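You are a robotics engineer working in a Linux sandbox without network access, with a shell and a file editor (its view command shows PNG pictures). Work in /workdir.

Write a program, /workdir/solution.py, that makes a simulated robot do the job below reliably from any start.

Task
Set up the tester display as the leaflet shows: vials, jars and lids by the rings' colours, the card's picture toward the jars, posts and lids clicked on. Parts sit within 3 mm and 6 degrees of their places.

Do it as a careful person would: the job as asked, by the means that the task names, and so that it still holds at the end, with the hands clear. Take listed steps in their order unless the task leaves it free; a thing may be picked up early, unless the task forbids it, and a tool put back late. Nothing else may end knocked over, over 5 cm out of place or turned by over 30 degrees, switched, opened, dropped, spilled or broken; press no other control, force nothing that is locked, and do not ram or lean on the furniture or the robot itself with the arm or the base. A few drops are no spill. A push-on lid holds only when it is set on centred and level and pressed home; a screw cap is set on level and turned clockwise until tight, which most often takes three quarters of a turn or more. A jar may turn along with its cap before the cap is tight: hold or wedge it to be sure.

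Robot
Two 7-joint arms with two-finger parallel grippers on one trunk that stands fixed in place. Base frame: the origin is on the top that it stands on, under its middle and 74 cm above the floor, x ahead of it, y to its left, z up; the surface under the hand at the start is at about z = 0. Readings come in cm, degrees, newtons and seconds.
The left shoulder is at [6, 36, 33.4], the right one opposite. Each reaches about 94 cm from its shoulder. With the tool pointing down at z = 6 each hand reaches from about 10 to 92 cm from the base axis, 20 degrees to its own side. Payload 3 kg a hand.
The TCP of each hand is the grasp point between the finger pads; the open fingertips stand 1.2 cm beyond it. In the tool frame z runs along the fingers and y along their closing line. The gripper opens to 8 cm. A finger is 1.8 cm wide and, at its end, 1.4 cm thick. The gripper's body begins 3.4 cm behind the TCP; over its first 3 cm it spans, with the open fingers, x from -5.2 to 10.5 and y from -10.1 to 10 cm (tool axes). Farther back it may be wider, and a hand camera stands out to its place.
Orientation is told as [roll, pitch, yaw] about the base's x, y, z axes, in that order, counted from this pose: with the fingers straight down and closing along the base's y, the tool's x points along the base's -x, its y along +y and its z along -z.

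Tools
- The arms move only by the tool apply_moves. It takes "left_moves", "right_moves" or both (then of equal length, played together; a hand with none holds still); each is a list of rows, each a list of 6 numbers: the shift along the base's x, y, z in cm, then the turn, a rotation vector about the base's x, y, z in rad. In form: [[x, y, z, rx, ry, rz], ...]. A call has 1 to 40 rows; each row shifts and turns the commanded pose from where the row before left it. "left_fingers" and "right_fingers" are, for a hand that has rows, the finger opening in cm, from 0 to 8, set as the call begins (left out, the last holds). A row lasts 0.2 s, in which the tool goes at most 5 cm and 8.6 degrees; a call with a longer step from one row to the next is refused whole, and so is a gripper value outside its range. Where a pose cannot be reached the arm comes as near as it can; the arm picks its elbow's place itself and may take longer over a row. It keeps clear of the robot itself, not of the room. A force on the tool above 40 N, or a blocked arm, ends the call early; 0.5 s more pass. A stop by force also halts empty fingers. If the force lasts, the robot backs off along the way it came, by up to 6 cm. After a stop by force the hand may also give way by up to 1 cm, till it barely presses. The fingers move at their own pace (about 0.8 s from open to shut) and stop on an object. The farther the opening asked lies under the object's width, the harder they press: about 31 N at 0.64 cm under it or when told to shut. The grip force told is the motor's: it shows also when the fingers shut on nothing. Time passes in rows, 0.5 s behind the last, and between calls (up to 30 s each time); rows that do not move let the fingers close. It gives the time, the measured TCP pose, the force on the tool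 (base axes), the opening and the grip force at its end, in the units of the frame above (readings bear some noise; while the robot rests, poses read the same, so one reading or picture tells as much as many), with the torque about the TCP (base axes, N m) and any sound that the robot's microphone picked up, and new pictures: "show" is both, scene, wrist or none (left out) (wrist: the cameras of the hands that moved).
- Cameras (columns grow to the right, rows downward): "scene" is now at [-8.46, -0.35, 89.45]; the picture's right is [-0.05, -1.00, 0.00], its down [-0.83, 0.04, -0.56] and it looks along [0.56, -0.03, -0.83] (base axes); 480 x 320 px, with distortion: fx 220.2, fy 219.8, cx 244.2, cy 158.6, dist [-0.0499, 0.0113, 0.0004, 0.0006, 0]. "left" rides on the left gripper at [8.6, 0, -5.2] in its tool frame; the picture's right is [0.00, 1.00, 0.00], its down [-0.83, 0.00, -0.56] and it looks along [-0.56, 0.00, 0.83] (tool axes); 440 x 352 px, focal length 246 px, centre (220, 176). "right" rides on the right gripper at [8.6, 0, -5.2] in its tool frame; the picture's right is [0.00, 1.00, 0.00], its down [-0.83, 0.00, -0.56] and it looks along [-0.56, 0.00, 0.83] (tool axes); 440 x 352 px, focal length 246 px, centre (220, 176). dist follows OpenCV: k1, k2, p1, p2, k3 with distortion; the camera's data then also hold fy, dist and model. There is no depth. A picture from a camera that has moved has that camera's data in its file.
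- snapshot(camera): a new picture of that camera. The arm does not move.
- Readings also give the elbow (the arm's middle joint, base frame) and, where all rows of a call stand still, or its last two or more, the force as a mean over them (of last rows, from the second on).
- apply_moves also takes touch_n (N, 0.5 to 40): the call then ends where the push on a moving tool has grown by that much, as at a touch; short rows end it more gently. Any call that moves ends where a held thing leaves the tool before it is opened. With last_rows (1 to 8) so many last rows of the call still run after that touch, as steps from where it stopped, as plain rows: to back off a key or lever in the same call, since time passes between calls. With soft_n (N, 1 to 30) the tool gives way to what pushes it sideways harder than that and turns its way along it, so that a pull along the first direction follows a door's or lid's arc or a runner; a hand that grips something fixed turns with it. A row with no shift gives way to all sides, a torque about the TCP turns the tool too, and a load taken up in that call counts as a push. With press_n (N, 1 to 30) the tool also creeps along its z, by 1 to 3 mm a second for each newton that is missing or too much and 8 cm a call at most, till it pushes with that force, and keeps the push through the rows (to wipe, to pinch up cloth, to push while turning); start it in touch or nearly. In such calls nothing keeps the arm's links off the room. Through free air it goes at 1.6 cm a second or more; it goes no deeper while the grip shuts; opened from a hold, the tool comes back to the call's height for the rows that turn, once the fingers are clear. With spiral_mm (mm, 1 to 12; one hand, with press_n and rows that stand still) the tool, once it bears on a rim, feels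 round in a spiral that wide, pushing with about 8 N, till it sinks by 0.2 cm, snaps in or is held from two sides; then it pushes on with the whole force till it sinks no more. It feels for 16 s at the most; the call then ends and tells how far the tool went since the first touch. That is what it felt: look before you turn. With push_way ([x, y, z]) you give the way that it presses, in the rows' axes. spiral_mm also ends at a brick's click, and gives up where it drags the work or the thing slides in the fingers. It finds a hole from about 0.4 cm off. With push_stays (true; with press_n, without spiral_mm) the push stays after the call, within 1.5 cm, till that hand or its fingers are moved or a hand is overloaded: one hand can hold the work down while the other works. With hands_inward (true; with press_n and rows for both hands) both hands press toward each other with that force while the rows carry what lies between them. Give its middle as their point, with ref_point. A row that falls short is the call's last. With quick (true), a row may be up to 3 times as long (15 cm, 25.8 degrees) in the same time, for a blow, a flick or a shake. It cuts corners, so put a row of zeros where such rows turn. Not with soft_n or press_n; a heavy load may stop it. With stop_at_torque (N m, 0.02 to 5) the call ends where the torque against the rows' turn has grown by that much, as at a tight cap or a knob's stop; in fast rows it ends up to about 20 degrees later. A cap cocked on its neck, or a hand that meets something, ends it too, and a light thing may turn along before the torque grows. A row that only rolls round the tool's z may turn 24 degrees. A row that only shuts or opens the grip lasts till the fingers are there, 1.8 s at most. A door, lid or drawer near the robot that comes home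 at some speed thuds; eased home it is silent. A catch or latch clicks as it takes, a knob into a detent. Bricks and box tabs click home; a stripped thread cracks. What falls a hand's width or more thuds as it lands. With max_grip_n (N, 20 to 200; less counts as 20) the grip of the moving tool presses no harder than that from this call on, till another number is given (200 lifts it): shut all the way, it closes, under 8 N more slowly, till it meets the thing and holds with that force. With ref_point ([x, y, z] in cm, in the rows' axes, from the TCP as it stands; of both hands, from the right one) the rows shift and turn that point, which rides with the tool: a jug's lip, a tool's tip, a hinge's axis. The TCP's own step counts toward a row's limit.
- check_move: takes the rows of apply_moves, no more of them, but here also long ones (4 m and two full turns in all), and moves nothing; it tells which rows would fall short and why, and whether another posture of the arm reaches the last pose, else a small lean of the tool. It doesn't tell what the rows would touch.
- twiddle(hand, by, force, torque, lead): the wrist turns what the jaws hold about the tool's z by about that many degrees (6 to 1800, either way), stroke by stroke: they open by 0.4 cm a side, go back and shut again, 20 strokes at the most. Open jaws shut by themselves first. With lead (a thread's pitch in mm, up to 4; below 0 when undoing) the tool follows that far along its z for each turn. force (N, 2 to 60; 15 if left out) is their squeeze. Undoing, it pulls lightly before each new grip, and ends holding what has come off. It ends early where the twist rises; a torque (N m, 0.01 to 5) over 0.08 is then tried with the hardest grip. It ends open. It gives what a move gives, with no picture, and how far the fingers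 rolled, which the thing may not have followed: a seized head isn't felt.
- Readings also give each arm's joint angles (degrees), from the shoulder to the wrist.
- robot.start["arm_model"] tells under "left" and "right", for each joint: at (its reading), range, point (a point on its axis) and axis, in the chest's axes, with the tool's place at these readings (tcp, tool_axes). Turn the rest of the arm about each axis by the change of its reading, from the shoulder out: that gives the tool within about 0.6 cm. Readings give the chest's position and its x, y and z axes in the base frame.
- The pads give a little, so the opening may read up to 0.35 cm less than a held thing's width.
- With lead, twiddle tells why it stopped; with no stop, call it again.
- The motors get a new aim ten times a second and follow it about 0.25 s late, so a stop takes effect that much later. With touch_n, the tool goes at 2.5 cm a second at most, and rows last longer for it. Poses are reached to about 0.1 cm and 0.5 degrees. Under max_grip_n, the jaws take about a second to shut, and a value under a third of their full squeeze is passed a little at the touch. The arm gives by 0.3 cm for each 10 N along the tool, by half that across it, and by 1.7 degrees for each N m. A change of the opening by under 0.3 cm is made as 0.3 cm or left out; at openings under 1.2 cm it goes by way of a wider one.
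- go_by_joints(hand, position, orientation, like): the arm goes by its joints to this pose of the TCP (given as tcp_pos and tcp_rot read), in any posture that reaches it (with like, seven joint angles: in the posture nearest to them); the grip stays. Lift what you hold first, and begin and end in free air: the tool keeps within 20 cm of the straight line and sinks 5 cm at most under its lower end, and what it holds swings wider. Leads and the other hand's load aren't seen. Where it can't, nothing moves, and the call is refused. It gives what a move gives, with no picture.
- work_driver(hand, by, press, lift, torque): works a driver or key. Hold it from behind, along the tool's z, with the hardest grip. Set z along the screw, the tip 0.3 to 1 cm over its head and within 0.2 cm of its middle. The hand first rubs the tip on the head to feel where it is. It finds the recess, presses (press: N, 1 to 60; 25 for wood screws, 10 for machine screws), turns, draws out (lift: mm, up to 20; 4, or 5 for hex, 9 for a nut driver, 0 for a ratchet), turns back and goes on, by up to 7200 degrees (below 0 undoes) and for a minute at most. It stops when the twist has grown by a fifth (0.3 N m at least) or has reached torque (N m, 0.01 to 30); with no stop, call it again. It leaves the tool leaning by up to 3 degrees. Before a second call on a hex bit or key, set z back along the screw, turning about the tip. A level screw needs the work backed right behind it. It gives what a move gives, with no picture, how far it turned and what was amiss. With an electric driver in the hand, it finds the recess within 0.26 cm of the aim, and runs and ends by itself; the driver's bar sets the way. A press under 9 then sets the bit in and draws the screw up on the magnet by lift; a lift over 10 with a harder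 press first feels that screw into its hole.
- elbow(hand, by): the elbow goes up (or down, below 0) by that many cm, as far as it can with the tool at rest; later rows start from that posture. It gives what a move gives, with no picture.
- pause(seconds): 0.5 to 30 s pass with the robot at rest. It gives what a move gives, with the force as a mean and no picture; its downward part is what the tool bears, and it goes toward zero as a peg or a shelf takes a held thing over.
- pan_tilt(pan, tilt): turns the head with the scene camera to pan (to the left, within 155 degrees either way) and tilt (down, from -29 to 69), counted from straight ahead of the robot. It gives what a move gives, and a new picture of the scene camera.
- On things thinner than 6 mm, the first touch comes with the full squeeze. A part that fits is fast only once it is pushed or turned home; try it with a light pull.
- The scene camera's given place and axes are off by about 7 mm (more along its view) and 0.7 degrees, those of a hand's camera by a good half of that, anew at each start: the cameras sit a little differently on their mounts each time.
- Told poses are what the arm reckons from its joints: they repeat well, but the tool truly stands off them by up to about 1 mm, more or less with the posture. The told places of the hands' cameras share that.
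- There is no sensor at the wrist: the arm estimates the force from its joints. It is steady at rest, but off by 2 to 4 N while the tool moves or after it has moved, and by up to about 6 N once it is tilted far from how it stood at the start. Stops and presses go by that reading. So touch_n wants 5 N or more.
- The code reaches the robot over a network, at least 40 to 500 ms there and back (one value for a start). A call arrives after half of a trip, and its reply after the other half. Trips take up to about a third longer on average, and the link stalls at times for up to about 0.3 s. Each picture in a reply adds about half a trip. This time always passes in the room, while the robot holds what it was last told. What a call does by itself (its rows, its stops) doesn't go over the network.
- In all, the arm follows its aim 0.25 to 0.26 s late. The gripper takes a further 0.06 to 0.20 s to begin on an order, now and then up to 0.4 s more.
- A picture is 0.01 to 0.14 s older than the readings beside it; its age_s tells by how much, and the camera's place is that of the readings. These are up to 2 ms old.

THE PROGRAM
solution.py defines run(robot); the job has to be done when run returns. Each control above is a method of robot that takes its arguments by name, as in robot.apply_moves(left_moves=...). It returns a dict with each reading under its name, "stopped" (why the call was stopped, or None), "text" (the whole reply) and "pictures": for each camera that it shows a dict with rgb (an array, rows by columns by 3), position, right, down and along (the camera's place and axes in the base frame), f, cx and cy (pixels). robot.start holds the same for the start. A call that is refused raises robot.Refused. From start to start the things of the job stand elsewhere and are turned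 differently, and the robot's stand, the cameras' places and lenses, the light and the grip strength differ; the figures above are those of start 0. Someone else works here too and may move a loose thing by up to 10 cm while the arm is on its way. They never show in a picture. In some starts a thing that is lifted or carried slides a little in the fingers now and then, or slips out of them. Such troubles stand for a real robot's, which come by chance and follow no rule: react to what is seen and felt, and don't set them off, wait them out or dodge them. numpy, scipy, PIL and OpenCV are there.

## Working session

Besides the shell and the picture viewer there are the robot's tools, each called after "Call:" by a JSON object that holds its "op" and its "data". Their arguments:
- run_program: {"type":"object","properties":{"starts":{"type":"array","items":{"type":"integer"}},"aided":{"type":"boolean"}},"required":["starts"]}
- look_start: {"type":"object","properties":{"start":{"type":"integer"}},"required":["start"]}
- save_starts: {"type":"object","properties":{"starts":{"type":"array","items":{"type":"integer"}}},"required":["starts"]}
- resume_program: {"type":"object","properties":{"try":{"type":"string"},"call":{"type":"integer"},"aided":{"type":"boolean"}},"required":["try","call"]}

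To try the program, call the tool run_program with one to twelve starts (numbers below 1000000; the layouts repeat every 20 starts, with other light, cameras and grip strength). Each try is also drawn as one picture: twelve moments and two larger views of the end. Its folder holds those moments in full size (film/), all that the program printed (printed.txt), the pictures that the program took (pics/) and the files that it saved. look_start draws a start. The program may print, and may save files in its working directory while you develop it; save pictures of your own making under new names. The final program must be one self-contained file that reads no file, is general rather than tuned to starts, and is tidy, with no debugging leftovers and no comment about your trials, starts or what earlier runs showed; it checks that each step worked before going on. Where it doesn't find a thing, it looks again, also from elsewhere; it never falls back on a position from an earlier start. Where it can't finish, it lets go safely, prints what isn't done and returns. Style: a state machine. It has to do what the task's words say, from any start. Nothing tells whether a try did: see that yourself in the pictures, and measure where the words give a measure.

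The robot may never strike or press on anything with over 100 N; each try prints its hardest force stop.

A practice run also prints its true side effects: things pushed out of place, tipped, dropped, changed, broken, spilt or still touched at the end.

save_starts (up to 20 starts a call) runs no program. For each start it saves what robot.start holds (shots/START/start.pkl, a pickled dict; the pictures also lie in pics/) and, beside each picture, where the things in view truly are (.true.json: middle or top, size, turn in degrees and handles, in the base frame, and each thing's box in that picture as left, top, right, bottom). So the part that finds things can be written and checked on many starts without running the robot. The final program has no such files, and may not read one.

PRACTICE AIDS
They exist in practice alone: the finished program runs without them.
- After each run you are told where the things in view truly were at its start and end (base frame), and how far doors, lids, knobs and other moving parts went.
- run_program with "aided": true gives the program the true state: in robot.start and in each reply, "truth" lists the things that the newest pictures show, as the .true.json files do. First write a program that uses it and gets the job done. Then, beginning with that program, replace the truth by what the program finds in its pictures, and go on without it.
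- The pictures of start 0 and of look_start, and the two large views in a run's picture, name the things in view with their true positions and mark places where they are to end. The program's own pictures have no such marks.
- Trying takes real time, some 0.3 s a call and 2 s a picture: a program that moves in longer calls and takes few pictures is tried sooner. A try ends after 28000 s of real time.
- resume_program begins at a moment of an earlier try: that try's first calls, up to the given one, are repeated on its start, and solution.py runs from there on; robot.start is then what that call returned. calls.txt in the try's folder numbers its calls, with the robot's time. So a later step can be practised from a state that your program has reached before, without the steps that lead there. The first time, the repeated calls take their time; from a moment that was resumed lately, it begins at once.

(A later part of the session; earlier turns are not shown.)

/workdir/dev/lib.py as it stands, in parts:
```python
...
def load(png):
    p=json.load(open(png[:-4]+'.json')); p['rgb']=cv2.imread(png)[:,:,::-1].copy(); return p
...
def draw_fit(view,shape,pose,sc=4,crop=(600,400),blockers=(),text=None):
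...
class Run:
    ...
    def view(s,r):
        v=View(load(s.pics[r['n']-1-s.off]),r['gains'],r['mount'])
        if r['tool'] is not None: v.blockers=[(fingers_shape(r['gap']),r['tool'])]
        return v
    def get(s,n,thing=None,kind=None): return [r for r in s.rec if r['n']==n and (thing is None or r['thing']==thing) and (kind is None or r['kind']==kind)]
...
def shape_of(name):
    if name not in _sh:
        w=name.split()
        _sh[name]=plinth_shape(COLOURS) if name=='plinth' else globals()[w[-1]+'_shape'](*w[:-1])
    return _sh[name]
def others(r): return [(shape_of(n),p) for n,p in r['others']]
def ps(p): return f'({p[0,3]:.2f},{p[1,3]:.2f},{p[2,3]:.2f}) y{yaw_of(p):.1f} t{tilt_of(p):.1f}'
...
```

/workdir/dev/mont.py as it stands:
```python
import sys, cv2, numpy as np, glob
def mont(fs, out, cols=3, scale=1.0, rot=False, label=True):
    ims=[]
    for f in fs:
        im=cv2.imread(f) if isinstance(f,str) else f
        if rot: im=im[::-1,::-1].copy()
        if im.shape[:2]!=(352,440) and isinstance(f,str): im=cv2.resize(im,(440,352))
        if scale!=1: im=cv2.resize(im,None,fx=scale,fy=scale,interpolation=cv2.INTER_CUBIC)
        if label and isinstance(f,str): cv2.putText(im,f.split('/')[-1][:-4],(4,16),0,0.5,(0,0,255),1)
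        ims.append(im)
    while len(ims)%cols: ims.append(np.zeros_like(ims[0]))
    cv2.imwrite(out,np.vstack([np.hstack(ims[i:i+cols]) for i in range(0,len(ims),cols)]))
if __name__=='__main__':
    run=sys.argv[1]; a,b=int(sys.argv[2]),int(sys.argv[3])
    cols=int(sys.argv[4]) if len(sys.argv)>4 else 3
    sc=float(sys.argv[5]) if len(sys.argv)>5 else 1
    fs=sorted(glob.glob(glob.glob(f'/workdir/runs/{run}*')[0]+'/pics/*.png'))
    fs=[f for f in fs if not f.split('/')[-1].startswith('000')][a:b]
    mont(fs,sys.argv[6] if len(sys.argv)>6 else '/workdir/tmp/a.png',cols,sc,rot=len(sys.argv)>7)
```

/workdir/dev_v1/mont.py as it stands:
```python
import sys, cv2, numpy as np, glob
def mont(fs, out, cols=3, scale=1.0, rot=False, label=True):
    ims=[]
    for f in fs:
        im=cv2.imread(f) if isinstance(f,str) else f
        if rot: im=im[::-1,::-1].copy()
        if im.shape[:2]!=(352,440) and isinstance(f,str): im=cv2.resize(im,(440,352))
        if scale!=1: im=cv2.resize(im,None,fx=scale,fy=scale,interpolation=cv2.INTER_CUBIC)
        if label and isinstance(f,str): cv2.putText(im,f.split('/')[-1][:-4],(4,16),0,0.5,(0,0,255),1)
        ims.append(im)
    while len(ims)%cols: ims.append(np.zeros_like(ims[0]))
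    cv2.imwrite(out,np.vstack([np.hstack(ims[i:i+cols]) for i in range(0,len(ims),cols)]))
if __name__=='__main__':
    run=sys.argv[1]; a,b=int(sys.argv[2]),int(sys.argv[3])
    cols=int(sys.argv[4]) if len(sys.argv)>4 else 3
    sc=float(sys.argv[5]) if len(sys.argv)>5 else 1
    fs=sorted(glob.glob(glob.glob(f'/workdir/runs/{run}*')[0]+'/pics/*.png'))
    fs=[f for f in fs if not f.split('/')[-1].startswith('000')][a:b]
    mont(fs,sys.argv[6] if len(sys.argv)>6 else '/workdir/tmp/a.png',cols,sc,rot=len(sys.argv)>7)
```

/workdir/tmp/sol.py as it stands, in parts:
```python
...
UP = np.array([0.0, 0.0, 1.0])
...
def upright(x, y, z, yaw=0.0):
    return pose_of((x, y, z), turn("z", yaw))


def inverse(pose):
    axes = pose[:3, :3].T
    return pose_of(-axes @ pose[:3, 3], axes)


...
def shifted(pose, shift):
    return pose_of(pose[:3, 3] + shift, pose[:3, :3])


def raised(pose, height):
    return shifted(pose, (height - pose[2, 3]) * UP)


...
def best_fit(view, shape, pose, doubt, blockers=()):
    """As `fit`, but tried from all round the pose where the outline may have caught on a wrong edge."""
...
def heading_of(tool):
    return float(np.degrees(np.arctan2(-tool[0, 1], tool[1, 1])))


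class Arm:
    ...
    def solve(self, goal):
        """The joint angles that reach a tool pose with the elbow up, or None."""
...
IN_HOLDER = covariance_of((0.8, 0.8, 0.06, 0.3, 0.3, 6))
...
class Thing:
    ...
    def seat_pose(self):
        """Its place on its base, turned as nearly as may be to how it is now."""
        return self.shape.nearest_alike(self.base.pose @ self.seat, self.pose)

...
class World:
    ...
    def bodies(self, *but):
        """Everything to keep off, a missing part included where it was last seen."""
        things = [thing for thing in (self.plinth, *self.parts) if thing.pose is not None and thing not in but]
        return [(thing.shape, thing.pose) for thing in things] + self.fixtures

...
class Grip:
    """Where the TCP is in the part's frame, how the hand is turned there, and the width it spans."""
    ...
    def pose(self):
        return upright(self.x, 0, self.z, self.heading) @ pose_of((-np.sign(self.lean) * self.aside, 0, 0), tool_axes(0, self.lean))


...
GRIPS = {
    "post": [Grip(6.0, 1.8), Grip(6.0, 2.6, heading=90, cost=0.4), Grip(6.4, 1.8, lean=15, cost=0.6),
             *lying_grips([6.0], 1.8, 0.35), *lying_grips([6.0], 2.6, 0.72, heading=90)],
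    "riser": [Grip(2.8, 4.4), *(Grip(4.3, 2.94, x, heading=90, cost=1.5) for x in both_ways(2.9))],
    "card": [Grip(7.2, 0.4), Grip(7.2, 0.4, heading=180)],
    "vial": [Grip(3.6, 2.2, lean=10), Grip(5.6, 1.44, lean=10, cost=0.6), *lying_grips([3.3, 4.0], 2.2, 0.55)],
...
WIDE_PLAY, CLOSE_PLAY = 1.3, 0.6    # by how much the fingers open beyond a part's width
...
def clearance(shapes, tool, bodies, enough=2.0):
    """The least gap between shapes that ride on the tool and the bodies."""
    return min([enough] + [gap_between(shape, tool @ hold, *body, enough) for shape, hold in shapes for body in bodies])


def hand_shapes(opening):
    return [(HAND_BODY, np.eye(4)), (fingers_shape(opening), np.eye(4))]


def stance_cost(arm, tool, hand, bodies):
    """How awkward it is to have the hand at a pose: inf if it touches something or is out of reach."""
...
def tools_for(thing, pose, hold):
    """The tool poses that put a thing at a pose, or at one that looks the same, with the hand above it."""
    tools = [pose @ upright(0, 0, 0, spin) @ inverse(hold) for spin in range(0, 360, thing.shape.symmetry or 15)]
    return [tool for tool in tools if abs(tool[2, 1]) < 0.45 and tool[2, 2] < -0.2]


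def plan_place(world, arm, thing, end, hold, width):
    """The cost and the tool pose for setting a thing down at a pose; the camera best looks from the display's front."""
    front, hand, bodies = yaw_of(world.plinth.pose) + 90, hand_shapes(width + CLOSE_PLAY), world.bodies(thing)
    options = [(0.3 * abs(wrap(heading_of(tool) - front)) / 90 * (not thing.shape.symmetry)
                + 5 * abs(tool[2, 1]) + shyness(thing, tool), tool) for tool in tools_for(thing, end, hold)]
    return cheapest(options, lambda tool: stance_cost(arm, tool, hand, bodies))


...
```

```bash
cd /workdir/dev; cat tail.py build.sh ed.py lib.py lg.sh sim_plan.py; ls /workdir/runs/016_start24 | head -50; cat /workdir/runs/016_start24/printed.txt | head -40
```

```text
# ---- development instrumentation (not part of the final program)
import pickle as _pickle, time as _time, os as _os, traceback as _tb, sys as _sys
np.set_printoptions(precision=2, suppress=True, linewidth=220)
_LOG = open('log.txt', 'w'); _T0 = _time.time(); _REC = []; _PIC = [0]; _CALL = [0]; _SIMT = [0.0]
def _log(*a):
    print(f'[{_CALL[0]:3d} {_SIMT[0]:5.0f}s r{_time.time()-_T0:4.0f}]', *a, file=_LOG, flush=True)
def _ps(p):
    return f'({p[0,3]:.2f},{p[1,3]:.2f},{p[2,3]:.2f}) y{yaw_of(p):.1f} t{tilt_of(p):.1f}'
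class _Proxy:
    def __init__(s, r): s._r = r; s.start = r.start; s.Refused = r.Refused
    def __getattr__(s, name):
        f = getattr(s._r, name)
        def call(**k):
            rep = f(**k); _CALL[0] += 1
            if rep.get('t') is not None: _SIMT[0] = rep['t']
            h = k.get('hand') or ('left' if 'left_moves' in k else 'right' if 'right_moves' in k else None)
            if h:
                o = {a: b for a, b in k.items() if 'moves' not in a and a not in ('hand', 'position', 'orientation', 'like')}
                n = len(k.get(h + '_moves', []))
                _log('   ', name[:5], h[0], n, o or '', rep[h+'_tcp_pos'], rep[h+'_tcp_rot'], 'F', rep[h+'_wrist_force'], 'g', rep[h+'_finger_gap'], 'J', [round(a) for a in rep[h+'_joint angles']], 'ez', rep[h+'_elbow'][2],
                     'STOP ' + str(rep['stopped']) if rep['stopped'] else '', 'HEARD ' + str(rep['heard']) if rep.get('heard') else '')
                if 'out of reach' in rep['text'] or 'spiral_mm' in k: _log('      TEXT', rep['text'][-400:].replace('\n', ' | '))
            for c, p in (rep.get('pictures') or {}).items():
                _PIC[0] += 1; p['n'] = _PIC[0]; _log('    pic', _PIC[0], c)
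            return rep
        return call
_view_init = View.__init__
def _vi(self, picture, gains, mount=None):
    _view_init(self, picture, gains, mount); self.n = picture.get('n'); self.gains = gains; self.mount = mount
View.__init__ = _vi
def _wrap(cls, name, after):
    f = getattr(cls, name)
    def g(self, *a, **k):
        r = f(self, *a, **k); after(self, r, *a, **k); return r
    g.__name__ = name; setattr(cls, name, g)
_JOB = [None]
def _rec(kind, view, thing, m):
    j = _JOB[0]
    _REC.append(dict(kind=kind, n=view.n, cam=j.arm.name if j.arm else None, gains=view.gains, mount=view.mount, thing=str(thing), pose=m.pose, q=m.quality, v=m.in_view, tool=j.arm.pose if j.arm else None, gap=j.arm.gap if j.arm else None, state=j.state_name,
                     target=thing is j.part, others=[(str(t), t.pose) for t in (j.world.plinth, *j.world.parts) if t.score and t is not thing]))
def _am(self, m, view, thing, *a, **k):
    _rec('match', view, thing, m)
    if thing is _JOB[0].part or thing.placed or thing is self.plinth or (m.in_view >= .4 and m.quality < .55):
        _log('  match', view.n, thing, f'q{m.quality:.2f} v{m.in_view:.2f}', _ps(m.pose), 'd', twist_between(thing.pose, m.pose)[:3])
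_wrap(World, 'match', _am)
def _af(self, m, view, thing, *a, **k):
    _rec('find', view, thing, m); _log('  find', view.n, thing, f'q{m.quality:.2f} v{m.in_view:.2f}', _ps(m.pose) if m.score else '')
_wrap(World, 'find', _af)
def _ao(self, r, m):
    j = _JOB[0]
    if j.arm and j.arm.held is self:
        f = np.kron(np.eye(2), j.arm.pose[:3, :3].T); sc = np.array([1, 1, 1, 57.3, 57.3, 57.3]); p0 = j.arm.pose @ j.arm.hold
        _log('  held', self, f'q{m.quality:.2f} v{m.in_view:.2f}', 'meas', f @ twist_between(p0, m.pose) * sc, 'sd', np.sqrt(np.diag(f @ m.covariance @ f.T)) * sc, 'used', f @ twist_between(p0, self.pose) * sc)
        class V: n = _PIC[0]; gains = j.arm.gains; mount = j.arm.mount
        _rec('held', V, self, m)
_wrap(Thing, 'observe', _ao)
_play = Arm.play
def _pl(self, rows, fingers=None, **o):
    aim = self.aim
    for row in rows: aim = nudged(aim, np.array(row))
    rep = _play(self, rows, fingers, **o)
    if not rep['stopped'] and 'press_n' not in o: _ERR.append((_CALL[0], self.name, _JOB[0].state_name, twist_between(aim, self.pose)))
    return rep
Arm.play = _pl; _ERR = []
_calibrate = calibrate
def calibrate(views, matches):
    mount, pose = _calibrate(views, matches)
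    _log('  calib', mount[:3, 3], np.degrees(Rotation.from_matrix(mount[:3, :3]).as_rotvec()), _ps(pose), [round(m.quality, 2) for m in matches], views[0].gains)
    for v, m in zip(views, matches): _log('     res', twist_between(m.pose, v.pose @ inverse(v.told @ mount) @ pose) * [1, 1, 1, 57.3, 57.3, 57.3])
    return mount, pose
_plan_transfer = plan_transfer
def plan_transfer(world, arms, thing, *a, **k):
    t = _time.time(); p = _plan_transfer(world, arms, thing, *a, **k)
    _log('  plan', thing, _ps(thing.pose), p and (p.arm.name, tuple(vars(p.grip).values()), round(heading_of(p.pick)), round(heading_of(p.place)), round(p.cost, 2)), f'{_time.time()-t:.1f}s')
    return p
_plan_detour = plan_detour
def plan_detour(world, arms, thing, spots):
    t = _time.time(); p = _plan_detour(world, arms, thing, spots)
    _log('  detour', thing, len(spots), 'spots', p is not None and _ps(p), f'{_time.time()-t:.1f}s'); return p
_STATES = [n for n in 'survey_table calibrate_cameras find_parts choose_part size_up approach grasp carry align insert press release verify recover put_back inspect_display finish set_aside'.split() if hasattr(Job, n)]
class _Stop(BaseException): pass
def _state(name):
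    f = getattr(Job, name)
    def g(self):
        self.state_name = name
        extra = f'h{self.part.pose[2,3]-self.part.seat_pose()[2,3]:.2f} off {(self.part.pose[:2,3]-self.part.seat_pose()[:2,3])}' if name in ('press', 'release', 'verify') or (name == 'recover' and self.arm and self.arm.held) else ''
        _log('==', name, self.part, extra)
        if name in ('choose_part', 'recover', 'carry', 'find_parts'):
            r = self.robot; self.robot = None
            for a in self.arms: a.robot = None
            _save(self, name)
            self.robot = r
            for a in self.arms: a.robot = r
        if _STOP(self, name): raise _Stop()
        try: return f(self)
        except Trouble as e:
            _log('!! TROUBLE', name, self.part, e); raise
    g.__name__ = name; setattr(Job, name, g)
class _P(_pickle.Pickler):
    def persistent_id(self, o):
        if isinstance(o, type) and o.__name__ in globals() and globals()[o.__name__] is o: return o.__name__
        if isinstance(o, dict) and o and isinstance(next(iter(o.values())), Outline): return 'dict'
class _U(_pickle.Unpickler):
    def persistent_load(self, k): return {} if k == 'dict' else globals()[k]
def _save(job, name):
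    if name != 'carry':
        with open(f'state_{_CALL[0]:04d}.pkl', 'wb') as f: _P(f).dump((job, name, _CALL[0], _PIC[0]))
for _n in _STATES: _state(_n)
_STOP = lambda job, name: False
_RESUME = None
def run(robot):
    r = _Proxy(robot)
    try:
        if _RESUME:
            job, name, _CALL[0], _ = _U(open(_RESUME, 'rb')).load(); job.robot = r
            for a in job.arms: a.robot = r
            for t in job.world.parts:
                mk = globals()[t.kind + '_shape']; t.shape = mk(t.colour) if t.colour else mk()
            job.world.plinth.shape = plinth_shape([p.colour for p in job.world.parts if p.kind == 'jar'])
            job.survey_table = getattr(job, name)
        else:
            job = Job(r)
        _JOB[0] = job; job.run()
    except _Stop: print('stopped early')
    except Exception: _tb.print_exc(file=_LOG); _tb.print_exc(file=_sys.stdout)
    finally:
        j = _JOB[0]
        if j and j.world:
            for t in (j.world.plinth, *j.world.parts): _log('END', t, t.placed, round(t.score, 2), t.pose is not None and (t.middle, _ps(t.pose)))
        _pickle.dump(_REC, open('rec.pkl', 'wb')); _pickle.dump(_ERR, open('err.pkl', 'wb')); _LOG.flush()
        print(f'calls {_CALL[0]} pics {_PIC[0]} sim {_SIMT[0]:.0f}s real {_time.time()-_T0:.0f}s')
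#!/bin/bash
# usage: build.sh [final] [extra python line]
cd /workdir
if [ "$1" = final ]; then cat dev/p[0-9]_*.py > solution.py; else cat dev/p[0-9]_*.py dev/tail.py > solution.py; echo "$1" >> solution.py; fi
python3 -m pyflakes solution.py 2>/dev/null | head; python3 -c "import ast;ast.parse(open('solution.py').read())"; wc -l solution.py
def sub(p,a,b,n=1):
    p=f'/workdir/dev/{p}' if not p.startswith('/') else p
    import glob; p=glob.glob(p+'*')[0] if not p.endswith('.py') else p
    s=open(p).read(); assert s.count(a)>=1,(p,a); assert n==0 or s.count(a)==1,('many',p,a); open(p,'w').write(s.replace(a,b))
def between(p,a,b,new):
    import glob; p=glob.glob(f'/workdir/dev/{p}*')[0]
    s=open(p).read(); i=s.index(a); j=s.index(b,i+1) if b else len(s); open(p,'w').write(s[:i]+new+s[j:])
import warnings, glob, json, pickle, time, os
import numpy as np, cv2
_src=''.join(open(f).read() for f in sorted(glob.glob('/workdir/dev/p[0-9]_*.py')))
open('/workdir/tmp/sol.py','w').write(_src)
import sys; sys.path.insert(0,'/workdir/tmp'); sys.path.insert(0,'/workdir/dev')
from sol import *
from mont import mont
np.set_printoptions(precision=2,suppress=True,linewidth=200)
def load(png):
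    p=json.load(open(png[:-4]+'.json')); p['rgb']=cv2.imread(png)[:,:,::-1].copy(); return p
def draw(view,items,sc=2,crop=None,text=None):
    im=cv2.resize((np.sqrt(view.linear)*255).astype(np.uint8)[:,:,::-1],None,fx=sc,fy=sc,interpolation=cv2.INTER_CUBIC); U=[]
    for s,pose in items:
        px=np.linalg.norm(apply(pose,s.middle)-view.eye)/view.focal
        o=outline_of(s,pose,view.eye,max(1.5,7/sc)*px,0.02)
        uv=(view.project(apply(pose,o.points))+.5)*sc-.5; U.append(uv)
        for u in np.clip(uv,-9999,9999): cv2.circle(im,tuple(int(round(a)) for a in u),1 if sc>1.5 else 0,(0,255,0),-1)
    if crop:
        U=np.vstack(U); m=(U.min(0)+U.max(0))/2
        im=cv2.getRectSubPix(im,crop,(float(np.clip(m[0],0,im.shape[1]-1)),float(np.clip(m[1],0,im.shape[0]-1))))
    if text: cv2.putText(im,text,(4,16),0,0.5,(0,0,255),1)
    return im
def truth(s):
    return json.load(open(f'/workdir/shots/{s%20}/pics/000_scene.true.json'))['things']
def draw_fit(view,shape,pose,sc=4,crop=(600,400),blockers=(),text=None):
    im=cv2.resize((np.sqrt(view.linear)*255).astype(np.uint8)[:,:,::-1],None,fx=sc,fy=sc,interpolation=cv2.INTER_CUBIC)
    pixel=max(np.linalg.norm(apply(pose,shape.middle)-view.eye),8.0)/view.focal
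    o=visible_outline(view,shape,pose,view.may_hide(shape,pose,blockers))[0]
    uv=(view.project(apply(pose,shape.skin))+.5)*sc-.5
    if len(o.points):
        off,w,n=find_edges(view,o,pose,1.5)
        uv=(view.project(apply(pose,o.points))+.5)*sc-.5
        g=np.minimum(2*w,1)*ramp(np.abs(off),1.3,0.6)
        for u,k,st in zip(np.clip(uv,-9999,9999),g,np.linalg.norm(o.step,axis=1)): cv2.circle(im,tuple(int(round(a)) for a in u),2 if st>.7 and sc>2.5 else 1,(0,int(255*k),int(255*(1-k))),-1)
    if crop:
        m=(uv.min(0)+uv.max(0))/2
        im=cv2.getRectSubPix(im,crop,(float(np.clip(m[0],0,im.shape[1]-1)),float(np.clip(m[1],0,im.shape[0]-1))))
    if text: cv2.putText(im,text,(4,16),0,0.5,(0,0,255),1)
    return im

class Run:
    def __init__(s,name):
        s.dir=glob.glob(f'/workdir/runs/{name}*')[0] if not name.startswith('/') else name
        s.rec=pickle.load(open(s.dir+'/rec.pkl','rb'))
        s.pics=[f for f in sorted(glob.glob(s.dir+'/pics/*.png'),key=lambda f:int(f.split('/')[-1].split('_')[0])) if not f.split('/')[-1].startswith('000_')]
        s.first=min(r['n'] for r in s.rec) if s.rec else 1
        s.off=0
    def view(s,r):
        v=View(load(s.pics[r['n']-1-s.off]),r['gains'],r['mount'])
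        if r['tool'] is not None: v.blockers=[(fingers_shape(r['gap']),r['tool'])]
        return v
    def get(s,n,thing=None,kind=None): return [r for r in s.rec if r['n']==n and (thing is None or r['thing']==thing) and (kind is None or r['kind']==kind)]
    def show(s,n,thing,sc=4,crop=(560,460),kind=None,i=-1):
        r=s.get(n,thing,kind)[i]
        return draw_fit(s.view(r),shape_of(thing),r['pose'],sc,crop,others(r),f"{n} {thing} q{r['q']:.2f}")
_sh={}
def shape_of(name):
    if name not in _sh:
        w=name.split()
        _sh[name]=plinth_shape(COLOURS) if name=='plinth' else globals()[w[-1]+'_shape'](*w[:-1])
    return _sh[name]
def others(r): return [(shape_of(n),p) for n,p in r['others']]
def ps(p): return f'({p[0,3]:.2f},{p[1,3]:.2f},{p[2,3]:.2f}) y{yaw_of(p):.1f} t{tilt_of(p):.1f}'
def plinth_of(R):
    r=[r for r in R.rec if r['thing']=='plinth'][0]
    return plinth_shape(read_rings([R.view(r)],[r['pose']])[1])
def overlay(view,items,sc,centre,size,text=''):
    """items: (shape,pose,blockers)"""
    im=cv2.resize((np.sqrt(view.linear)*255).astype(np.uint8)[:,:,::-1],None,fx=sc,fy=sc,interpolation=cv2.INTER_CUBIC)
    for shape,pose,B in items:
        o=visible_outline(view,shape,pose,view.may_hide(shape,pose,B))[0]
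        if not len(o.points): continue
        off,w,n=find_edges(view,o,pose,1.5)
        uv=(view.project(apply(pose,o.points))+.5)*sc-.5
        g=np.minimum(2*w,1)*ramp(np.abs(off),1.3,0.6)
        for u,k in zip(np.clip(uv,-9999,9999),g): cv2.circle(im,tuple(int(round(a)) for a in u),1,(0,int(255*k),int(255*(1-k))),-1)
    im=cv2.getRectSubPix(im,size,(float(centre[0]*sc),float(centre[1]*sc)))
    cv2.putText(im,text,(4,16),0,0.5,(0,0,255),1); return im
#!/bin/bash
# lg.sh RUN  : context before each trouble
f=$(ls -d /workdir/runs/$1*|head -1)/log.txt
grep -n -B${2:-4} "!! TROUBLE" $f | cut -c1-${3:-190} | head -${4:-40}
from lib import *
import sol
class FakeRobot:
    def __init__(s,st): s.start=st
def world_of(s,flipv=0):
    st=pickle.load(open(f'/workdir/shots/{s}/start.pkl','rb'))
    rb=FakeRobot(st); arms=[Arm(rb,n) for n in ('left','right')]
    T={}
    for f in glob.glob(f'/workdir/shots/{s}/pics/*.true.json'):
        for t in json.load(open(f))['things']: T[(t['name'],tuple(t['centre']))]=t
    T=list(T.values())
    pic=st['pictures']['scene']; rgb=np.asarray(pic['rgb'])
    scene=View(pic, white_balance(rgb[len(rgb) // 3:, rgb.shape[1] // 4:-rgb.shape[1] // 4]))
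    P=[t for t in T if 'plinth' in t['name']][0]
    stand=best_match(scene,leaflet_shape(),(25,0),45)
    fx=[(Shape([Tube("white", 11.0, (0, 15)), Tube("white", 8.5, (15, 42))]), upright(*a.shoulder[:2], 0)) for a in arms]+clutter_in(scene,P['centre'][:2])
    if stand.score>.5: fx.append((leaflet_shape(),stand.pose))
    W=World(fx); W.plinth.pose=upright(*P['centre'][:2],0,P['yaw']); W.plinth.score=1; W.list_parts(COLOURS)
    for p in W.parts:
        c=[t for t in T if {'post':'card post','riser':'riser','card':'header'}.get(p.kind) and {'post':'card post','riser':'riser','card':'header'}[p.kind] in t['name'] or p.colour and t['name'].startswith(p.colour) and t['name'].endswith(p.kind)]
        if not c: p.tries=99; continue
        t=c[0]; T.remove(t)
        R=turn('z',t['yaw'])
        if t['tilt']>45:
            a=t['yaw']+90
            if abs(wrap(a))>100 or (abs(wrap(a))>80 and (wrap(a)>0)!=bool(flipv)): a+=180
            R=turn('z',a)@turn('y',90)
        p.believe(pose_of(np.array(t['centre'])-R@p.shape.middle,R),LOOSE); p.score=1
    return W,arms,scene,stand
if __name__=='__main__':
  for s in map(int,sys.argv[1:]):
    W,arms,scene,stand=world_of(s); out=[]; t0=time.time()
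    for kind in ('post','riser','card','vial','jar','lid'):
        due=[p for p in W.parts if p.kind==kind and p.score]
        while due:
            pl=[(plan_transfer(W,arms,p,p.resting_pose(),p.seat_pose()),p) for p in due]
            ok=[(q.cost-100*(tilt_of(p.pose)>45),i) for i,(q,p) in enumerate(pl) if q]
            i=min(ok)[1] if ok else 0; q,p=pl[i]; due.remove(p)
            out.append(f"{kind[0]}{q.arm.name[0].upper()}{q.cost:.1f}" if q else f"[{p} NONE {p.middle.round()} t{tilt_of(p.pose):.0f}]")
            p.placed=True; p.pose=p.base.pose@p.seat
    print(s,f'st{stand.score:.2f}',' '.join(out),f'{time.time()-t0:.0f}s',flush=True)
calls.txt
err.pkl
film
film.png
log.txt
pics
printed.txt
rec.pkl
solution.py
state_0036.pkl
state_0052.pkl
state_0076.pkl
state_0100.pkl
state_0125.pkl
state_0153.pkl
state_0175.pkl
state_0198.pkl
state_0200.pkl
state_0201.pkl
state_0210.pkl
state_0213.pkl
state_0217.pkl
state_0238.pkl
state_0242.pkl
state_0244.pkl
state_0247.pkl
state_0249.pkl
state_0252.pkl
state_0254.pkl
state_0257.pkl
state_0259.pkl
state_0262.pkl
state_0264.pkl
state_0267.pkl
state_0269.pkl
state_0272.pkl
state_0274.pkl
state_0277.pkl
state_0279.pkl
state_0300.pkl
state_0320.pkl
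state_0340.pkl
state_0346.pkl
post: set
post: set
riser: set
card: set
purple vial: set
pink vial: set
approach (orange vial): it found no way there; nothing moved
carry (orange vial): the left hand was stopped: stopped in row 4 (left hand): the held thing left the tool; the commanded pose is now the measured one
orange vial: set
approach (teal vial): no grip is free and in reach
approach (teal vial): no grip is free and in reach
approach (teal vial): no grip is free and in reach
approach (teal vial): no grip is free and in reach
approach (teal vial): no grip is free and in reach
approach (teal vial): no grip is free and in reach
approach (teal vial): no grip is free and in reach
approach (teal vial): no grip is free and in reach
purple jar: set
orange jar: set
pink jar: set
approach (teal jar): it is not where it was
stopped early
calls 346 pics 78 sim 846s real 890s
```

```bash
cd /workdir/dev; cat >> lib.py <<'EOF'

def state_of(path):
    import sol
    class U(pickle.Unpickler):
        def persistent_load(self,k): return {} if k=='dict' else getattr(sol,k)
    job,name,call,pic=U(open(glob.glob('/workdir/runs/'+path)[0] if not path.startswith('/') else path,'rb')).load()
    return job
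EOF
cat > d1.py <<'EOF'
from lib import *
j=state_of('016_start24/state_0238.pkl'); W=j.world
for t in (W.plinth,*W.parts): print(t,t.placed,round(t.score,2),t.pose is not None and ps(t.pose))
for s,p in W.fixtures: print('fx',s.solids[0].paint,ps(p))
v=[p for p in W.parts if str(p)=='teal vial'][0]
print(ps(v.seat_pose()), v.shunned)
for g in GRIPS['vial'][:2]:
  for a in j.arms:
    c,pl=plan_place(W,a,v,v.seat_pose(),inverse(g.pose),g.width)
    print(a.name,g,c,pl is not None and heading_of(pl))
    hand=hand_shapes(g.width+CLOSE_PLAY); B=W.bodies(v)
    for tool in tools_for(v,v.seat_pose(),inverse(g.pose)):
        print('   h',round(heading_of(tool)),[a.solve(shifted(tool,l*UP)) is not None for l in (0,8)],round(clearance(hand,tool,B),2),round(stance_cost(a,tool,hand,B),2), 'pick', end=' ')
        tool=raised(tool,0); tool[:3,3]+=v.pose[:3,3]-v.seat_pose()[:3,3]; tool[2,3]=v.pose[2,3]+g.z
        print(round(stance_cost(a,tool,hand,B),2))
EOF
python3 d1.py; grep -n "detour\|plan teal vial" /workdir/runs/016_start24/log.txt | head -20
```

```text
plinth False 1.0 (54.32,-6.09,-0.02) y170.1 t0.1
post True 0.93 (59.99,-14.30,1.36) y170.1 t0.1
post True 0.89 (46.20,-11.88,1.38) y170.1 t0.1
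riser True 0.89 (54.16,-7.37,1.34) y170.3 t0.1
card True 0.99 (53.11,-13.10,7.57) y170.1 t0.1
pink vial True 0.99 (62.74,-8.83,4.14) y170.3 t0.1
teal vial False 0.98 (54.35,-47.97,0.66) y2.7 t0.4
orange vial True 0.95 (51.31,-6.87,4.14) y170.3 t0.1
purple vial True 0.98 (45.59,-5.89,4.14) y170.3 t0.1
pink jar False 0.9 (67.63,11.01,0.14) y-5.6 t1.6
teal jar False 0.9 (64.22,21.75,0.47) y1.4 t10.7
orange jar False 0.92 (51.94,15.42,0.74) y-5.7 t1.4
purple jar False 0.92 (52.08,22.72,0.77) y9.7 t2.0
pink lid False 1.0 (38.02,22.68,0.69) y-13.6 t1.7
teal lid False 0.95 (38.77,14.50,0.68) y-2.9 t1.1
orange lid False 1.0 (45.03,22.72,0.73) y-1.7 t0.6
purple lid False 0.99 (44.98,15.41,0.66) y-3.9 t0.5
fx white (5.98,36.00,0.00) y0.0 t0.0
fx white (5.98,-36.00,0.00) y0.0 t0.0
fx cloth (25.00,-65.00,0.00) y0.0 t0.0
fx cloth (25.00,-60.00,0.00) y0.0 t0.0
fx cloth (30.00,-65.00,0.00) y0.0 t0.0
fx cloth (30.00,-60.00,0.00) y0.0 t0.0
fx cloth (30.00,-55.00,0.00) y0.0 t0.0
fx cloth (35.00,-65.00,0.00) y0.0 t0.0
fx cloth (35.00,-60.00,0.00) y0.0 t0.0
fx cloth (35.00,-55.00,0.00) y0.0 t0.0
fx white (28.90,2.55,-0.25) y93.9 t0.4
fx wood (35.87,-37.90,0.63) y92.1 t0.0
(57.02,-7.85,4.14) y2.7 t0.1 ()
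left Grip(z=3.6, width=2.2, x=0.0, heading=0.0, lean=10, aside=0.0, cost=0.0) 0.4006577209775588 -102.32954054389202
   h 3 [True, True] -1.6 inf pick inf
   h 18 [True, True] -1.59 inf pick inf
   h 33 [True, True] -1.59 inf pick inf
   h 48 [True, True] -1.57 inf pick inf
   h 63 [True, True] -1.25 inf pick inf
   h 78 [False, False] -0.65 inf pick inf
   h 93 [False, False] -0.82 inf pick inf
   h 108 [False, False] -1.6 inf pick inf
   h 123 [True, True] -1.58 inf pick inf
   h 138 [True, True] -1.59 inf pick inf
   h 153 [True, True] -1.6 inf pick inf
   h 168 [True, True] -1.53 inf pick inf
   h -177 [True, True] -1.6 inf pick inf
   h -162 [True, True] -1.59 inf pick inf
   h -147 [True, True] -1.35 inf pick inf
   h -132 [True, True] -0.66 inf pick inf
   h -117 [True, True] 0.53 0.9 pick inf
   h -102 [True, True] 0.79 0.39 pick inf
   h -87 [True, True] 0.61 0.71 pick inf
   h -72 [True, True] -0.42 inf pick inf
   h -57 [True, True] -1.17 inf pick inf
   h -42 [True, True] -1.56 inf pick inf
   h -27 [True, True] -1.58 inf pick inf
   h -12 [True, True] -1.61 inf pick inf
right Grip(z=3.6, width=2.2, x=0.0, heading=0.0, lean=10, aside=0.0, cost=0.0) inf False
   h 3 [True, True] -1.6 inf pick 0.0
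   h 18 [True, True] -1.59 inf pick 0.0
   h 33 [True, True] -1.59 inf pick 0.0
   h 48 [True, True] -1.57 inf pick 0.0
   h 63 [True, True] -1.25 inf pick 0.0
   h 78 [True, True] -0.65 inf pick 0.0
   h 93 [True, True] -0.82 inf pick 0.0
   h 108 [True, True] -1.6 inf pick 0.0
   h 123 [True, True] -1.58 inf pick 0.0
   h 138 [True, True] -1.59 inf pick 0.0
   h 153 [True, True] -1.6 inf pick 0.0
   h 168 [True, True] -1.53 inf pick 0.0
   h -177 [True, True] -1.6 inf pick 0.22
   h -162 [True, True] -1.59 inf pick 0.87
   h -147 [True, True] -1.35 inf pick inf
   h -132 [True, True] -0.66 inf pick inf
   h -117 [False, False] 0.53 inf pick inf
   h -102 [False, False] 0.79 inf pick 0.88
   h -87 [False, False] 0.61 inf pick 0.21
   h -72 [False, True] -0.42 inf pick 0.0
   h -57 [True, True] -1.17 inf pick 0.0
   h -42 [True, True] -1.56 inf pick 0.0
   h -27 [True, True] -1.58 inf pick 0.0
   h -12 [True, True] -1.61 inf pick 0.0
left Grip(z=5.6, width=1.44, x=0.0, heading=0.0, lean=10, aside=0.0, cost=0.6) 0.029912327805951978 -102.32954054389202
   h 3 [True, True] -0.9 inf pick inf
   h 18 [True, True] -0.91 inf pick inf
   h 33 [True, True] -0.91 inf pick inf
   h 48 [True, True] -1.3 inf pick inf
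   h 63 [True, True] -0.61 inf pick inf
   h 78 [False, False] -0.65 inf pick inf
   h 93 [False, False] -0.67 inf pick inf
   h 108 [False, False] -0.62 inf pick inf
   h 123 [True, True] -0.88 inf pick inf
   h 138 [True, True] -0.89 inf pick inf
   h 153 [True, True] -0.87 inf pick inf
   h 168 [True, True] -0.88 inf pick inf
   h -177 [True, True] -0.89 inf pick inf
   h -162 [True, True] -0.88 inf pick inf
   h -147 [True, True] -1.35 inf pick inf
   h -132 [True, True] -0.33 inf pick inf
   h -117 [True, True] 0.97 0.16 pick inf
   h -102 [True, True] 1.18 0.02 pick inf
   h -87 [True, True] 1.02 0.12 pick inf
   h -72 [True, True] -0.17 inf pick inf
   h -57 [True, True] -0.88 inf pick inf
   h -42 [True, True] -0.88 inf pick inf
   h -27 [True, True] -0.9 inf pick inf
   h -12 [True, True] -0.9 inf pick inf
right Grip(z=5.6, width=1.44, x=0.0, heading=0.0, lean=10, aside=0.0, cost=0.6) inf False
   h 3 [True, True] -0.9 inf pick 0.0
   h 18 [True, True] -0.91 inf pick 0.0
   h 33 [True, True] -0.91 inf pick 0.0
   h 48 [True, True] -1.3 inf pick 0.0
   h 63 [True, True] -0.61 inf pick 0.0
   h 78 [True, True] -0.65 inf pick 0.0
   h 93 [True, True] -0.67 inf pick 0.0
   h 108 [True, True] -0.62 inf pick 0.0
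   h 123 [True, True] -0.88 inf pick 0.0
   h 138 [True, True] -0.89 inf pick 0.0
   h 153 [True, True] -0.87 inf pick 0.0
   h 168 [True, True] -0.88 inf pick 0.0
   h -177 [True, True] -0.89 inf pick 0.23
   h -162 [True, True] -0.88 inf pick 0.9
   h -147 [True, True] -1.35 inf pick inf
   h -132 [True, True] -0.33 inf pick inf
   h -117 [False, False] 0.97 inf pick inf
   h -102 [False, False] 1.18 inf pick 0.72
   h -87 [False, False] 1.02 inf pick 0.13
   h -72 [True, True] -0.17 inf pick 0.0
   h -57 [True, True] -0.88 inf pick 0.0
   h -42 [True, True] -0.88 inf pick 0.0
   h -27 [True, True] -0.9 inf pick 0.0
   h -12 [True, True] -0.9 inf pick 0.0
287:[153   320s r 324]   plan teal vial (54.39,-47.95,0.71) y3.1 t1.0 None 2.7s
334:[175   372s r 379]   plan teal vial (54.38,-47.95,0.67) y3.2 t0.6 None 3.1s
381:[198   420s r 430]   plan teal vial (54.39,-47.96,0.65) y2.7 t0.4 None 3.3s
390:[201   437s r 445]   plan teal vial (54.39,-47.96,0.65) y2.7 t0.4 None 3.4s
421:[217   474s r 484]   plan teal vial (54.35,-47.97,0.66) y2.7 t0.4 None 2.9s
465:[238   521s r 535]   plan teal vial (54.35,-47.97,0.66) y2.7 t0.4 None 3.1s
472:[242   532s r 545]   plan teal vial (54.38,-47.83,0.68) y2.7 t0.7 None 3.0s
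473:[242   532s r 548]   plan teal vial (54.38,-47.83,0.68) y2.7 t0.7 None 3.0s
474:[242   532s r 549]   plan teal vial (54.38,-47.83,0.68) y2.7 t0.7 None 0.7s
475:[242   532s r 549]   plan teal vial (54.38,-47.83,0.68) y2.7 t0.7 None 0.7s
476:[242   532s r 550]   plan teal vial (54.38,-47.83,0.68) y2.7 t0.7 None 0.7s
477:[242   532s r 551]   plan teal vial (54.38,-47.83,0.68) y2.7 t0.7 None 0.7s
478:[242   532s r 551]   detour teal vial 60 spots False 6.0s
480:[242   532s r 554]   plan teal vial (54.38,-47.83,0.68) y2.7 t0.7 None 3.5s
486:[244   547s r 567]   plan teal vial (54.38,-47.83,0.68) y2.7 t0.7 None 3.8s
492:[247   557s r 576]   plan teal vial (54.44,-47.92,0.67) y2.7 t1.1 None 3.3s
493:[247   557s r 579]   plan teal vial (54.44,-47.92,0.67) y2.7 t1.1 None 3.2s
494:[247   557s r 580]   plan teal vial (54.44,-47.92,0.67) y2.7 t1.1 None 0.7s
495:[247   557s r 581]   plan teal vial (54.44,-47.92,0.67) y2.7 t1.1 None 0.7s
496:[247   557s r 582]   plan teal vial (54.44,-47.92,0.67) y2.7 t1.1 None 0.7s
```

```bash
cd /workdir/dev; grep -n "find .* card\|find .* riser\|pic [0-9]* \|TROUBLE\|==" /workdir/runs/016_start29/log.txt | head -60; cat > d2.py <<'EOF'
from lib import *
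j=state_of('016_start24/state_0238.pkl'); W=j.world
print(j.arms[0].limits, j.arms[1].limits)
v=[p for p in W.parts if str(p)=='teal vial'][0]
for z in (3.6,4.0):
 for lean in (-30,-34,-38,-42,-46,-50,-55):
  g=Grip(z,2.2,lean=lean); a=j.arms[1]
  c,pl=plan_place(W,a,v,v.seat_pose(),inverse(g.pose),g.width)
  print(z,lean,round(c,2),pl is not None and (round(heading_of(pl)),round(clearance(hand_shapes(2.8),pl,W.bodies(v)),2), a.solve(pl).round()))
EOF
python3 d2.py
```

```text
1:[  0     0s r   0] == survey_table None 
6:[  5     7s r   5]     pic 1 scene
7:[  5     7s r   8] == calibrate_cameras None 
10:[  8    12s r  11]     pic 2 left
14:[ 12    20s r  16]     pic 3 left
18:[ 16    26s r  21]     pic 4 left
22:[ 20    32s r  24]     pic 5 left
32:[ 25    43s r  34]     pic 6 right
36:[ 29    49s r  38]     pic 7 right
40:[ 33    55s r  42]     pic 8 right
44:[ 37    65s r  49]     pic 9 right
50:[ 37    65s r  51] == find_parts None 
53:[ 40    72s r  56]     pic 10 scene
56:[ 43    75s r  58]     pic 11 left
59:[ 43    75s r  60]   find 11 riser q0.00 v0.00 
60:[ 43    75s r  62]   find 11 card q0.00 v0.00 
73:[ 43    75s r  67]   find 11 riser q0.00 v0.00 
74:[ 43    75s r  70]   find 11 card q0.00 v0.00 
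83:[ 48    90s r  81]     pic 12 right
84:[ 48    90s r  82]   find 12 riser q0.91 v1.00 (44.50,-22.37,0.73) y108.2 t1.3
85:[ 48    90s r  83]   find 12 card q0.00 v0.00 
90:[ 48    90s r  84]   find 12 card q0.00 v0.00 
94:[ 52    96s r  89]     pic 13 right
95:[ 52    96s r  90]   find 13 card q0.00 v0.00 
100:[ 57   105s r  95]     pic 14 left
101:[ 57   105s r  96]   find 14 card q0.61 v0.99 (65.77,34.20,0.61) y-90.1 t0.1
102:[ 57   105s r  96] == choose_part None 
105:[ 57   105s r  96] == approach post 
110:[ 61   111s r 100]     pic 15 left
114:[ 63   113s r 102]     pic 16 left
116:[ 63   113s r 102] == grasp post 
120:[ 66   118s r 106] == carry post 
124:[ 69   125s r 114] == align post 
125:[ 70   125s r 114]     pic 17 left
129:[ 72   127s r 117]     pic 18 left
132:[ 72   127s r 117] == insert post 
136:[ 75   131s r 122] == press post h0.08 off [ 0.05 -0.01]
139:[ 77   134s r 127] == release post h-0.06 off [ 0.02 -0.09]
142:[ 79   137s r 129] == verify post h-0.05 off [-0.01  0.04]
143:[ 80   137s r 129]     pic 19 left
146:[ 80   137s r 129] == choose_part post 
148:[ 80   137s r 129] == approach post 
153:[ 84   142s r 133]     pic 20 left
159:[ 87   146s r 137]     pic 21 left
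163:[ 89   147s r 138]     pic 22 left
165:[ 89   147s r 138] == grasp post 
169:[ 92   152s r 143] == carry post 
173:[ 95   160s r 154] == align post 
174:[ 96   160s r 155]     pic 23 left
178:[ 98   162s r 157]     pic 24 left
181:[ 98   162s r 157] == insert post 
185:[101   166s r 163] == press post h0.11 off [ 0.05 -0.05]
189:[104   171s r 170] == release post h-0.04 off [ 0.01 -0.08]
192:[106   174s r 172] == verify post h-0.04 off [-0.01  0.02]
193:[107   174s r 172]     pic 25 left
196:[107   174s r 173] == choose_part post 
198:[107   174s r 173] == size_up riser 
203:[112   182s r 178]     pic 26 right
204:[112   182s r 179]   find 26 riser q0.91 v1.00 (44.37,-22.56,0.70) y108.2 t1.2
206:[112   182s r 179] == approach riser 
[[-164.  164.]
 [ -99.   99.]
 [-164.  164.]
 [   6.  174.]
 [-164.  164.]
 [ -33.  179.]
 [-209.  119.]] [[-164.  164.]
 [ -99.   99.]
 [-164.  164.]
 [   6.  174.]
 [-164.  164.]
 [ -33.  179.]
 [-209.  119.]]
3.6 -30 inf False
3.6 -34 1.46 (78, np.float64(0.54), array([ 35.,  41.,   0.,  97., -24.,  71., -29.]))
3.6 -38 0.86 (78, np.float64(0.88), array([ 36.,  43.,   0.,  93., -25.,  76., -28.]))
3.6 -42 0.82 (78, np.float64(0.91), array([ 37.,  45.,   0.,  90., -26.,  80., -28.]))
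3.6 -46 0.79 (78, np.float64(0.93), array([ 38.,  48.,   0.,  86., -28.,  85., -27.]))
3.6 -50 0.78 (78, np.float64(0.94), array([ 39.,  50.,   0.,  83., -29.,  90., -27.]))
3.6 -55 0.75 (78, np.float64(0.97), array([ 40.,  54.,   0.,  78., -31.,  96., -28.]))
4.0 -30 2.25 (78, np.float64(0.25), array([ 35.,  38.,   0., 100., -22.,  66., -30.]))
4.0 -34 0.87 (78, np.float64(0.87), array([ 35.,  40.,   0.,  97., -23.,  71., -29.]))
4.0 -38 0.78 (78, np.float64(0.95), array([ 36.,  43.,   0.,  93., -25.,  76., -28.]))
4.0 -42 0.76 (78, np.float64(0.96), array([ 37.,  45.,   0.,  90., -26.,  81., -28.]))
4.0 -46 0.74 (78, np.float64(0.99), array([ 38.,  47.,   0.,  86., -28.,  85., -28.]))
4.0 -50 0.71 (78, np.float64(1.02), array([ 39.,  50.,   0.,  83., -29.,  90., -27.]))
4.0 -55 0.67 (78, np.float64(1.07), array([ 40.,  54.,   0.,  78., -31.,  96., -28.]))
```

```bash
cd /workdir/dev; cat > d3.py <<'EOF'
from lib import *
R=Run('016_start29')
card=[r for r in R.rec if r['thing']=='card' and r['q']>.9][0]['pose']; print(ps(card))
ims=[]
for n in (11,12,13,14):
    r=R.get(n)[0]; v=R.view(r)
    m=best_fit(v,shape_of('card'),card,IN_HOLDER,others(r)); m2=best_fit(v,shape_of('card'),card@upright(0,0,0,180),IN_HOLDER,others(r))
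    print(n,[(round(m.quality,2),round(m.in_view,2),round(m.painted,2),round(m.score,2)) for m in (m,m2)])
    ims.append(draw_fit(v,shape_of('card'),m.pose,1.4,None,others(r),f'{n} q{m.quality:.2f}'))
cv2.imwrite('/workdir/tmp/a.png',np.vstack([np.hstack(ims[:2]),np.hstack(ims[2:])]))
EOF
python3 d3.py
```

```text
(36.68,-22.58,0.60) y89.7 t0.1
11 [(0.0, 0.0, 0.0, 0.0), (0.0, 0.0, 0.0, 0.0)]
12 [(np.float64(1.0), np.float64(1.0), np.float64(1.0), np.float64(1.0)), (np.float64(0.95), np.float64(1.0), np.float64(1.0), np.float64(0.95))]
13 [(np.float64(0.9), np.float64(1.0), np.float64(1.0), np.float64(0.9)), (np.float64(0.84), np.float64(1.0), np.float64(1.0), np.float64(0.84))]
14 [(0.0, 0.0, 0.0, 0.0), (0.0, 0.0, 0.0, 0.0)]
```

View /workdir/tmp/a.png

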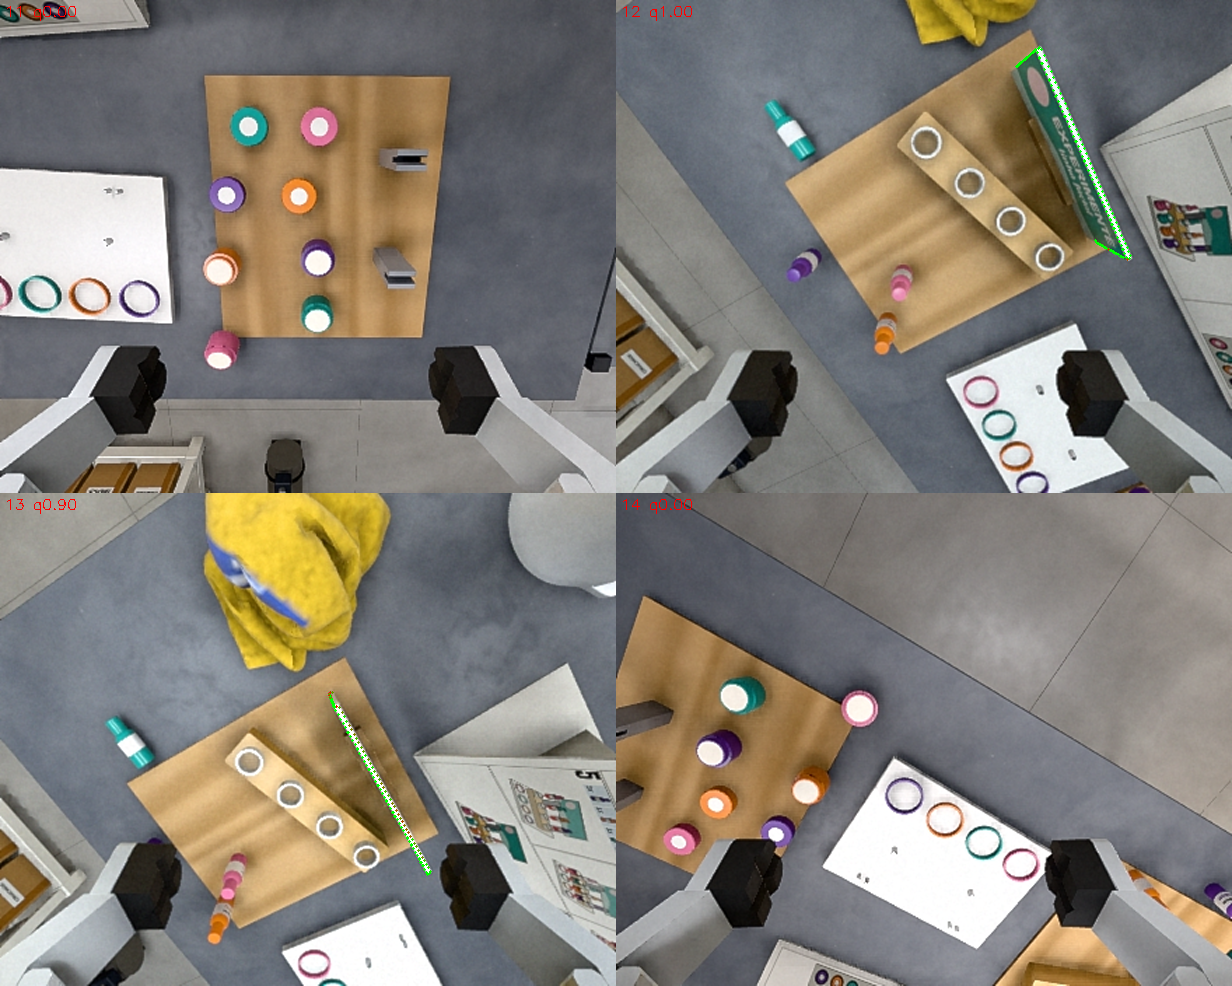

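```bash
cd /workdir/dev; cat t_riser.py; ls -d /workdir/runs/01[3-6]*
```

```text
from lib import *
import sol
from tune import RUNS
def views_of(runs,name,kindname):
    out=[]
    for d in runs:
        R=Run(d); s=int(d.split('start')[1])
        T=[t for f in glob.glob(f'/workdir/shots/{s%20}/pics/*.true.json') for t in json.load(open(f))['things'] if kindname in t['name']][0]
        stop=min([r['n'] for r in R.rec if r['thing']==name and r['kind']=='held']+[r['n'] for r in R.rec if r['thing']=='card' and r['target']]+[999])
        seen=set()
        for r in R.rec:
            if r['n']<stop and r['n'] not in seen and r['state'] in ('find_parts','size_up','approach'):
                seen.add(r['n']); v=R.view(r); c=np.array(T['centre'])
                if v.inside(v.project(c),20) and np.linalg.norm(c-v.eye)<48: out.append((s,r['n'],v,T,r))
    return out
def ev(V,shape,loose=LOOSE,verbose=True):
    res=[]
    for s,n,v,T,r in V:
        W=World([(shape_of(a),p) for a,p in r['others'] if a not in('riser','plinth')]); th=Thing('riser',shape); W.parts=[th]
        m=W.find(v,th,np.array(T['centre'])+[3,2,0],12)
        d=apply(m.pose,shape.middle)-T['centre']
        res.append(m.score)
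        if verbose: print(s,n,r['state'],f"dist{np.linalg.norm(v.eye-T['centre']):.0f} q{m.quality:.2f} v{m.in_view:.2f} s{m.score:.2f}",d if m.score else '',f"dy{wrap(yaw_of(m.pose)-T['yaw'],180):.1f} t{tilt_of(m.pose):.1f}/{T['tilt']}" if m.score else '')
    return np.array(res)
if __name__=='__main__':
    V=views_of(RUNS+['013_start1','013_start2','013_start3'],'riser','riser'); print(len(V))
    sol.SURE=.3
    ev(V,riser_shape())
/workdir/runs/013_start1
/workdir/runs/013_start2
/workdir/runs/013_start3
/workdir/runs/014_start3
/workdir/runs/015_start10
/workdir/runs/015_start11
/workdir/runs/015_start4
/workdir/runs/015_start5
/workdir/runs/015_start6
/workdir/runs/015_start7
/workdir/runs/015_start8
/workdir/runs/015_start9
/workdir/runs/016_start22
/workdir/runs/016_start24
/workdir/runs/016_start29
/workdir/runs/016_start37
```

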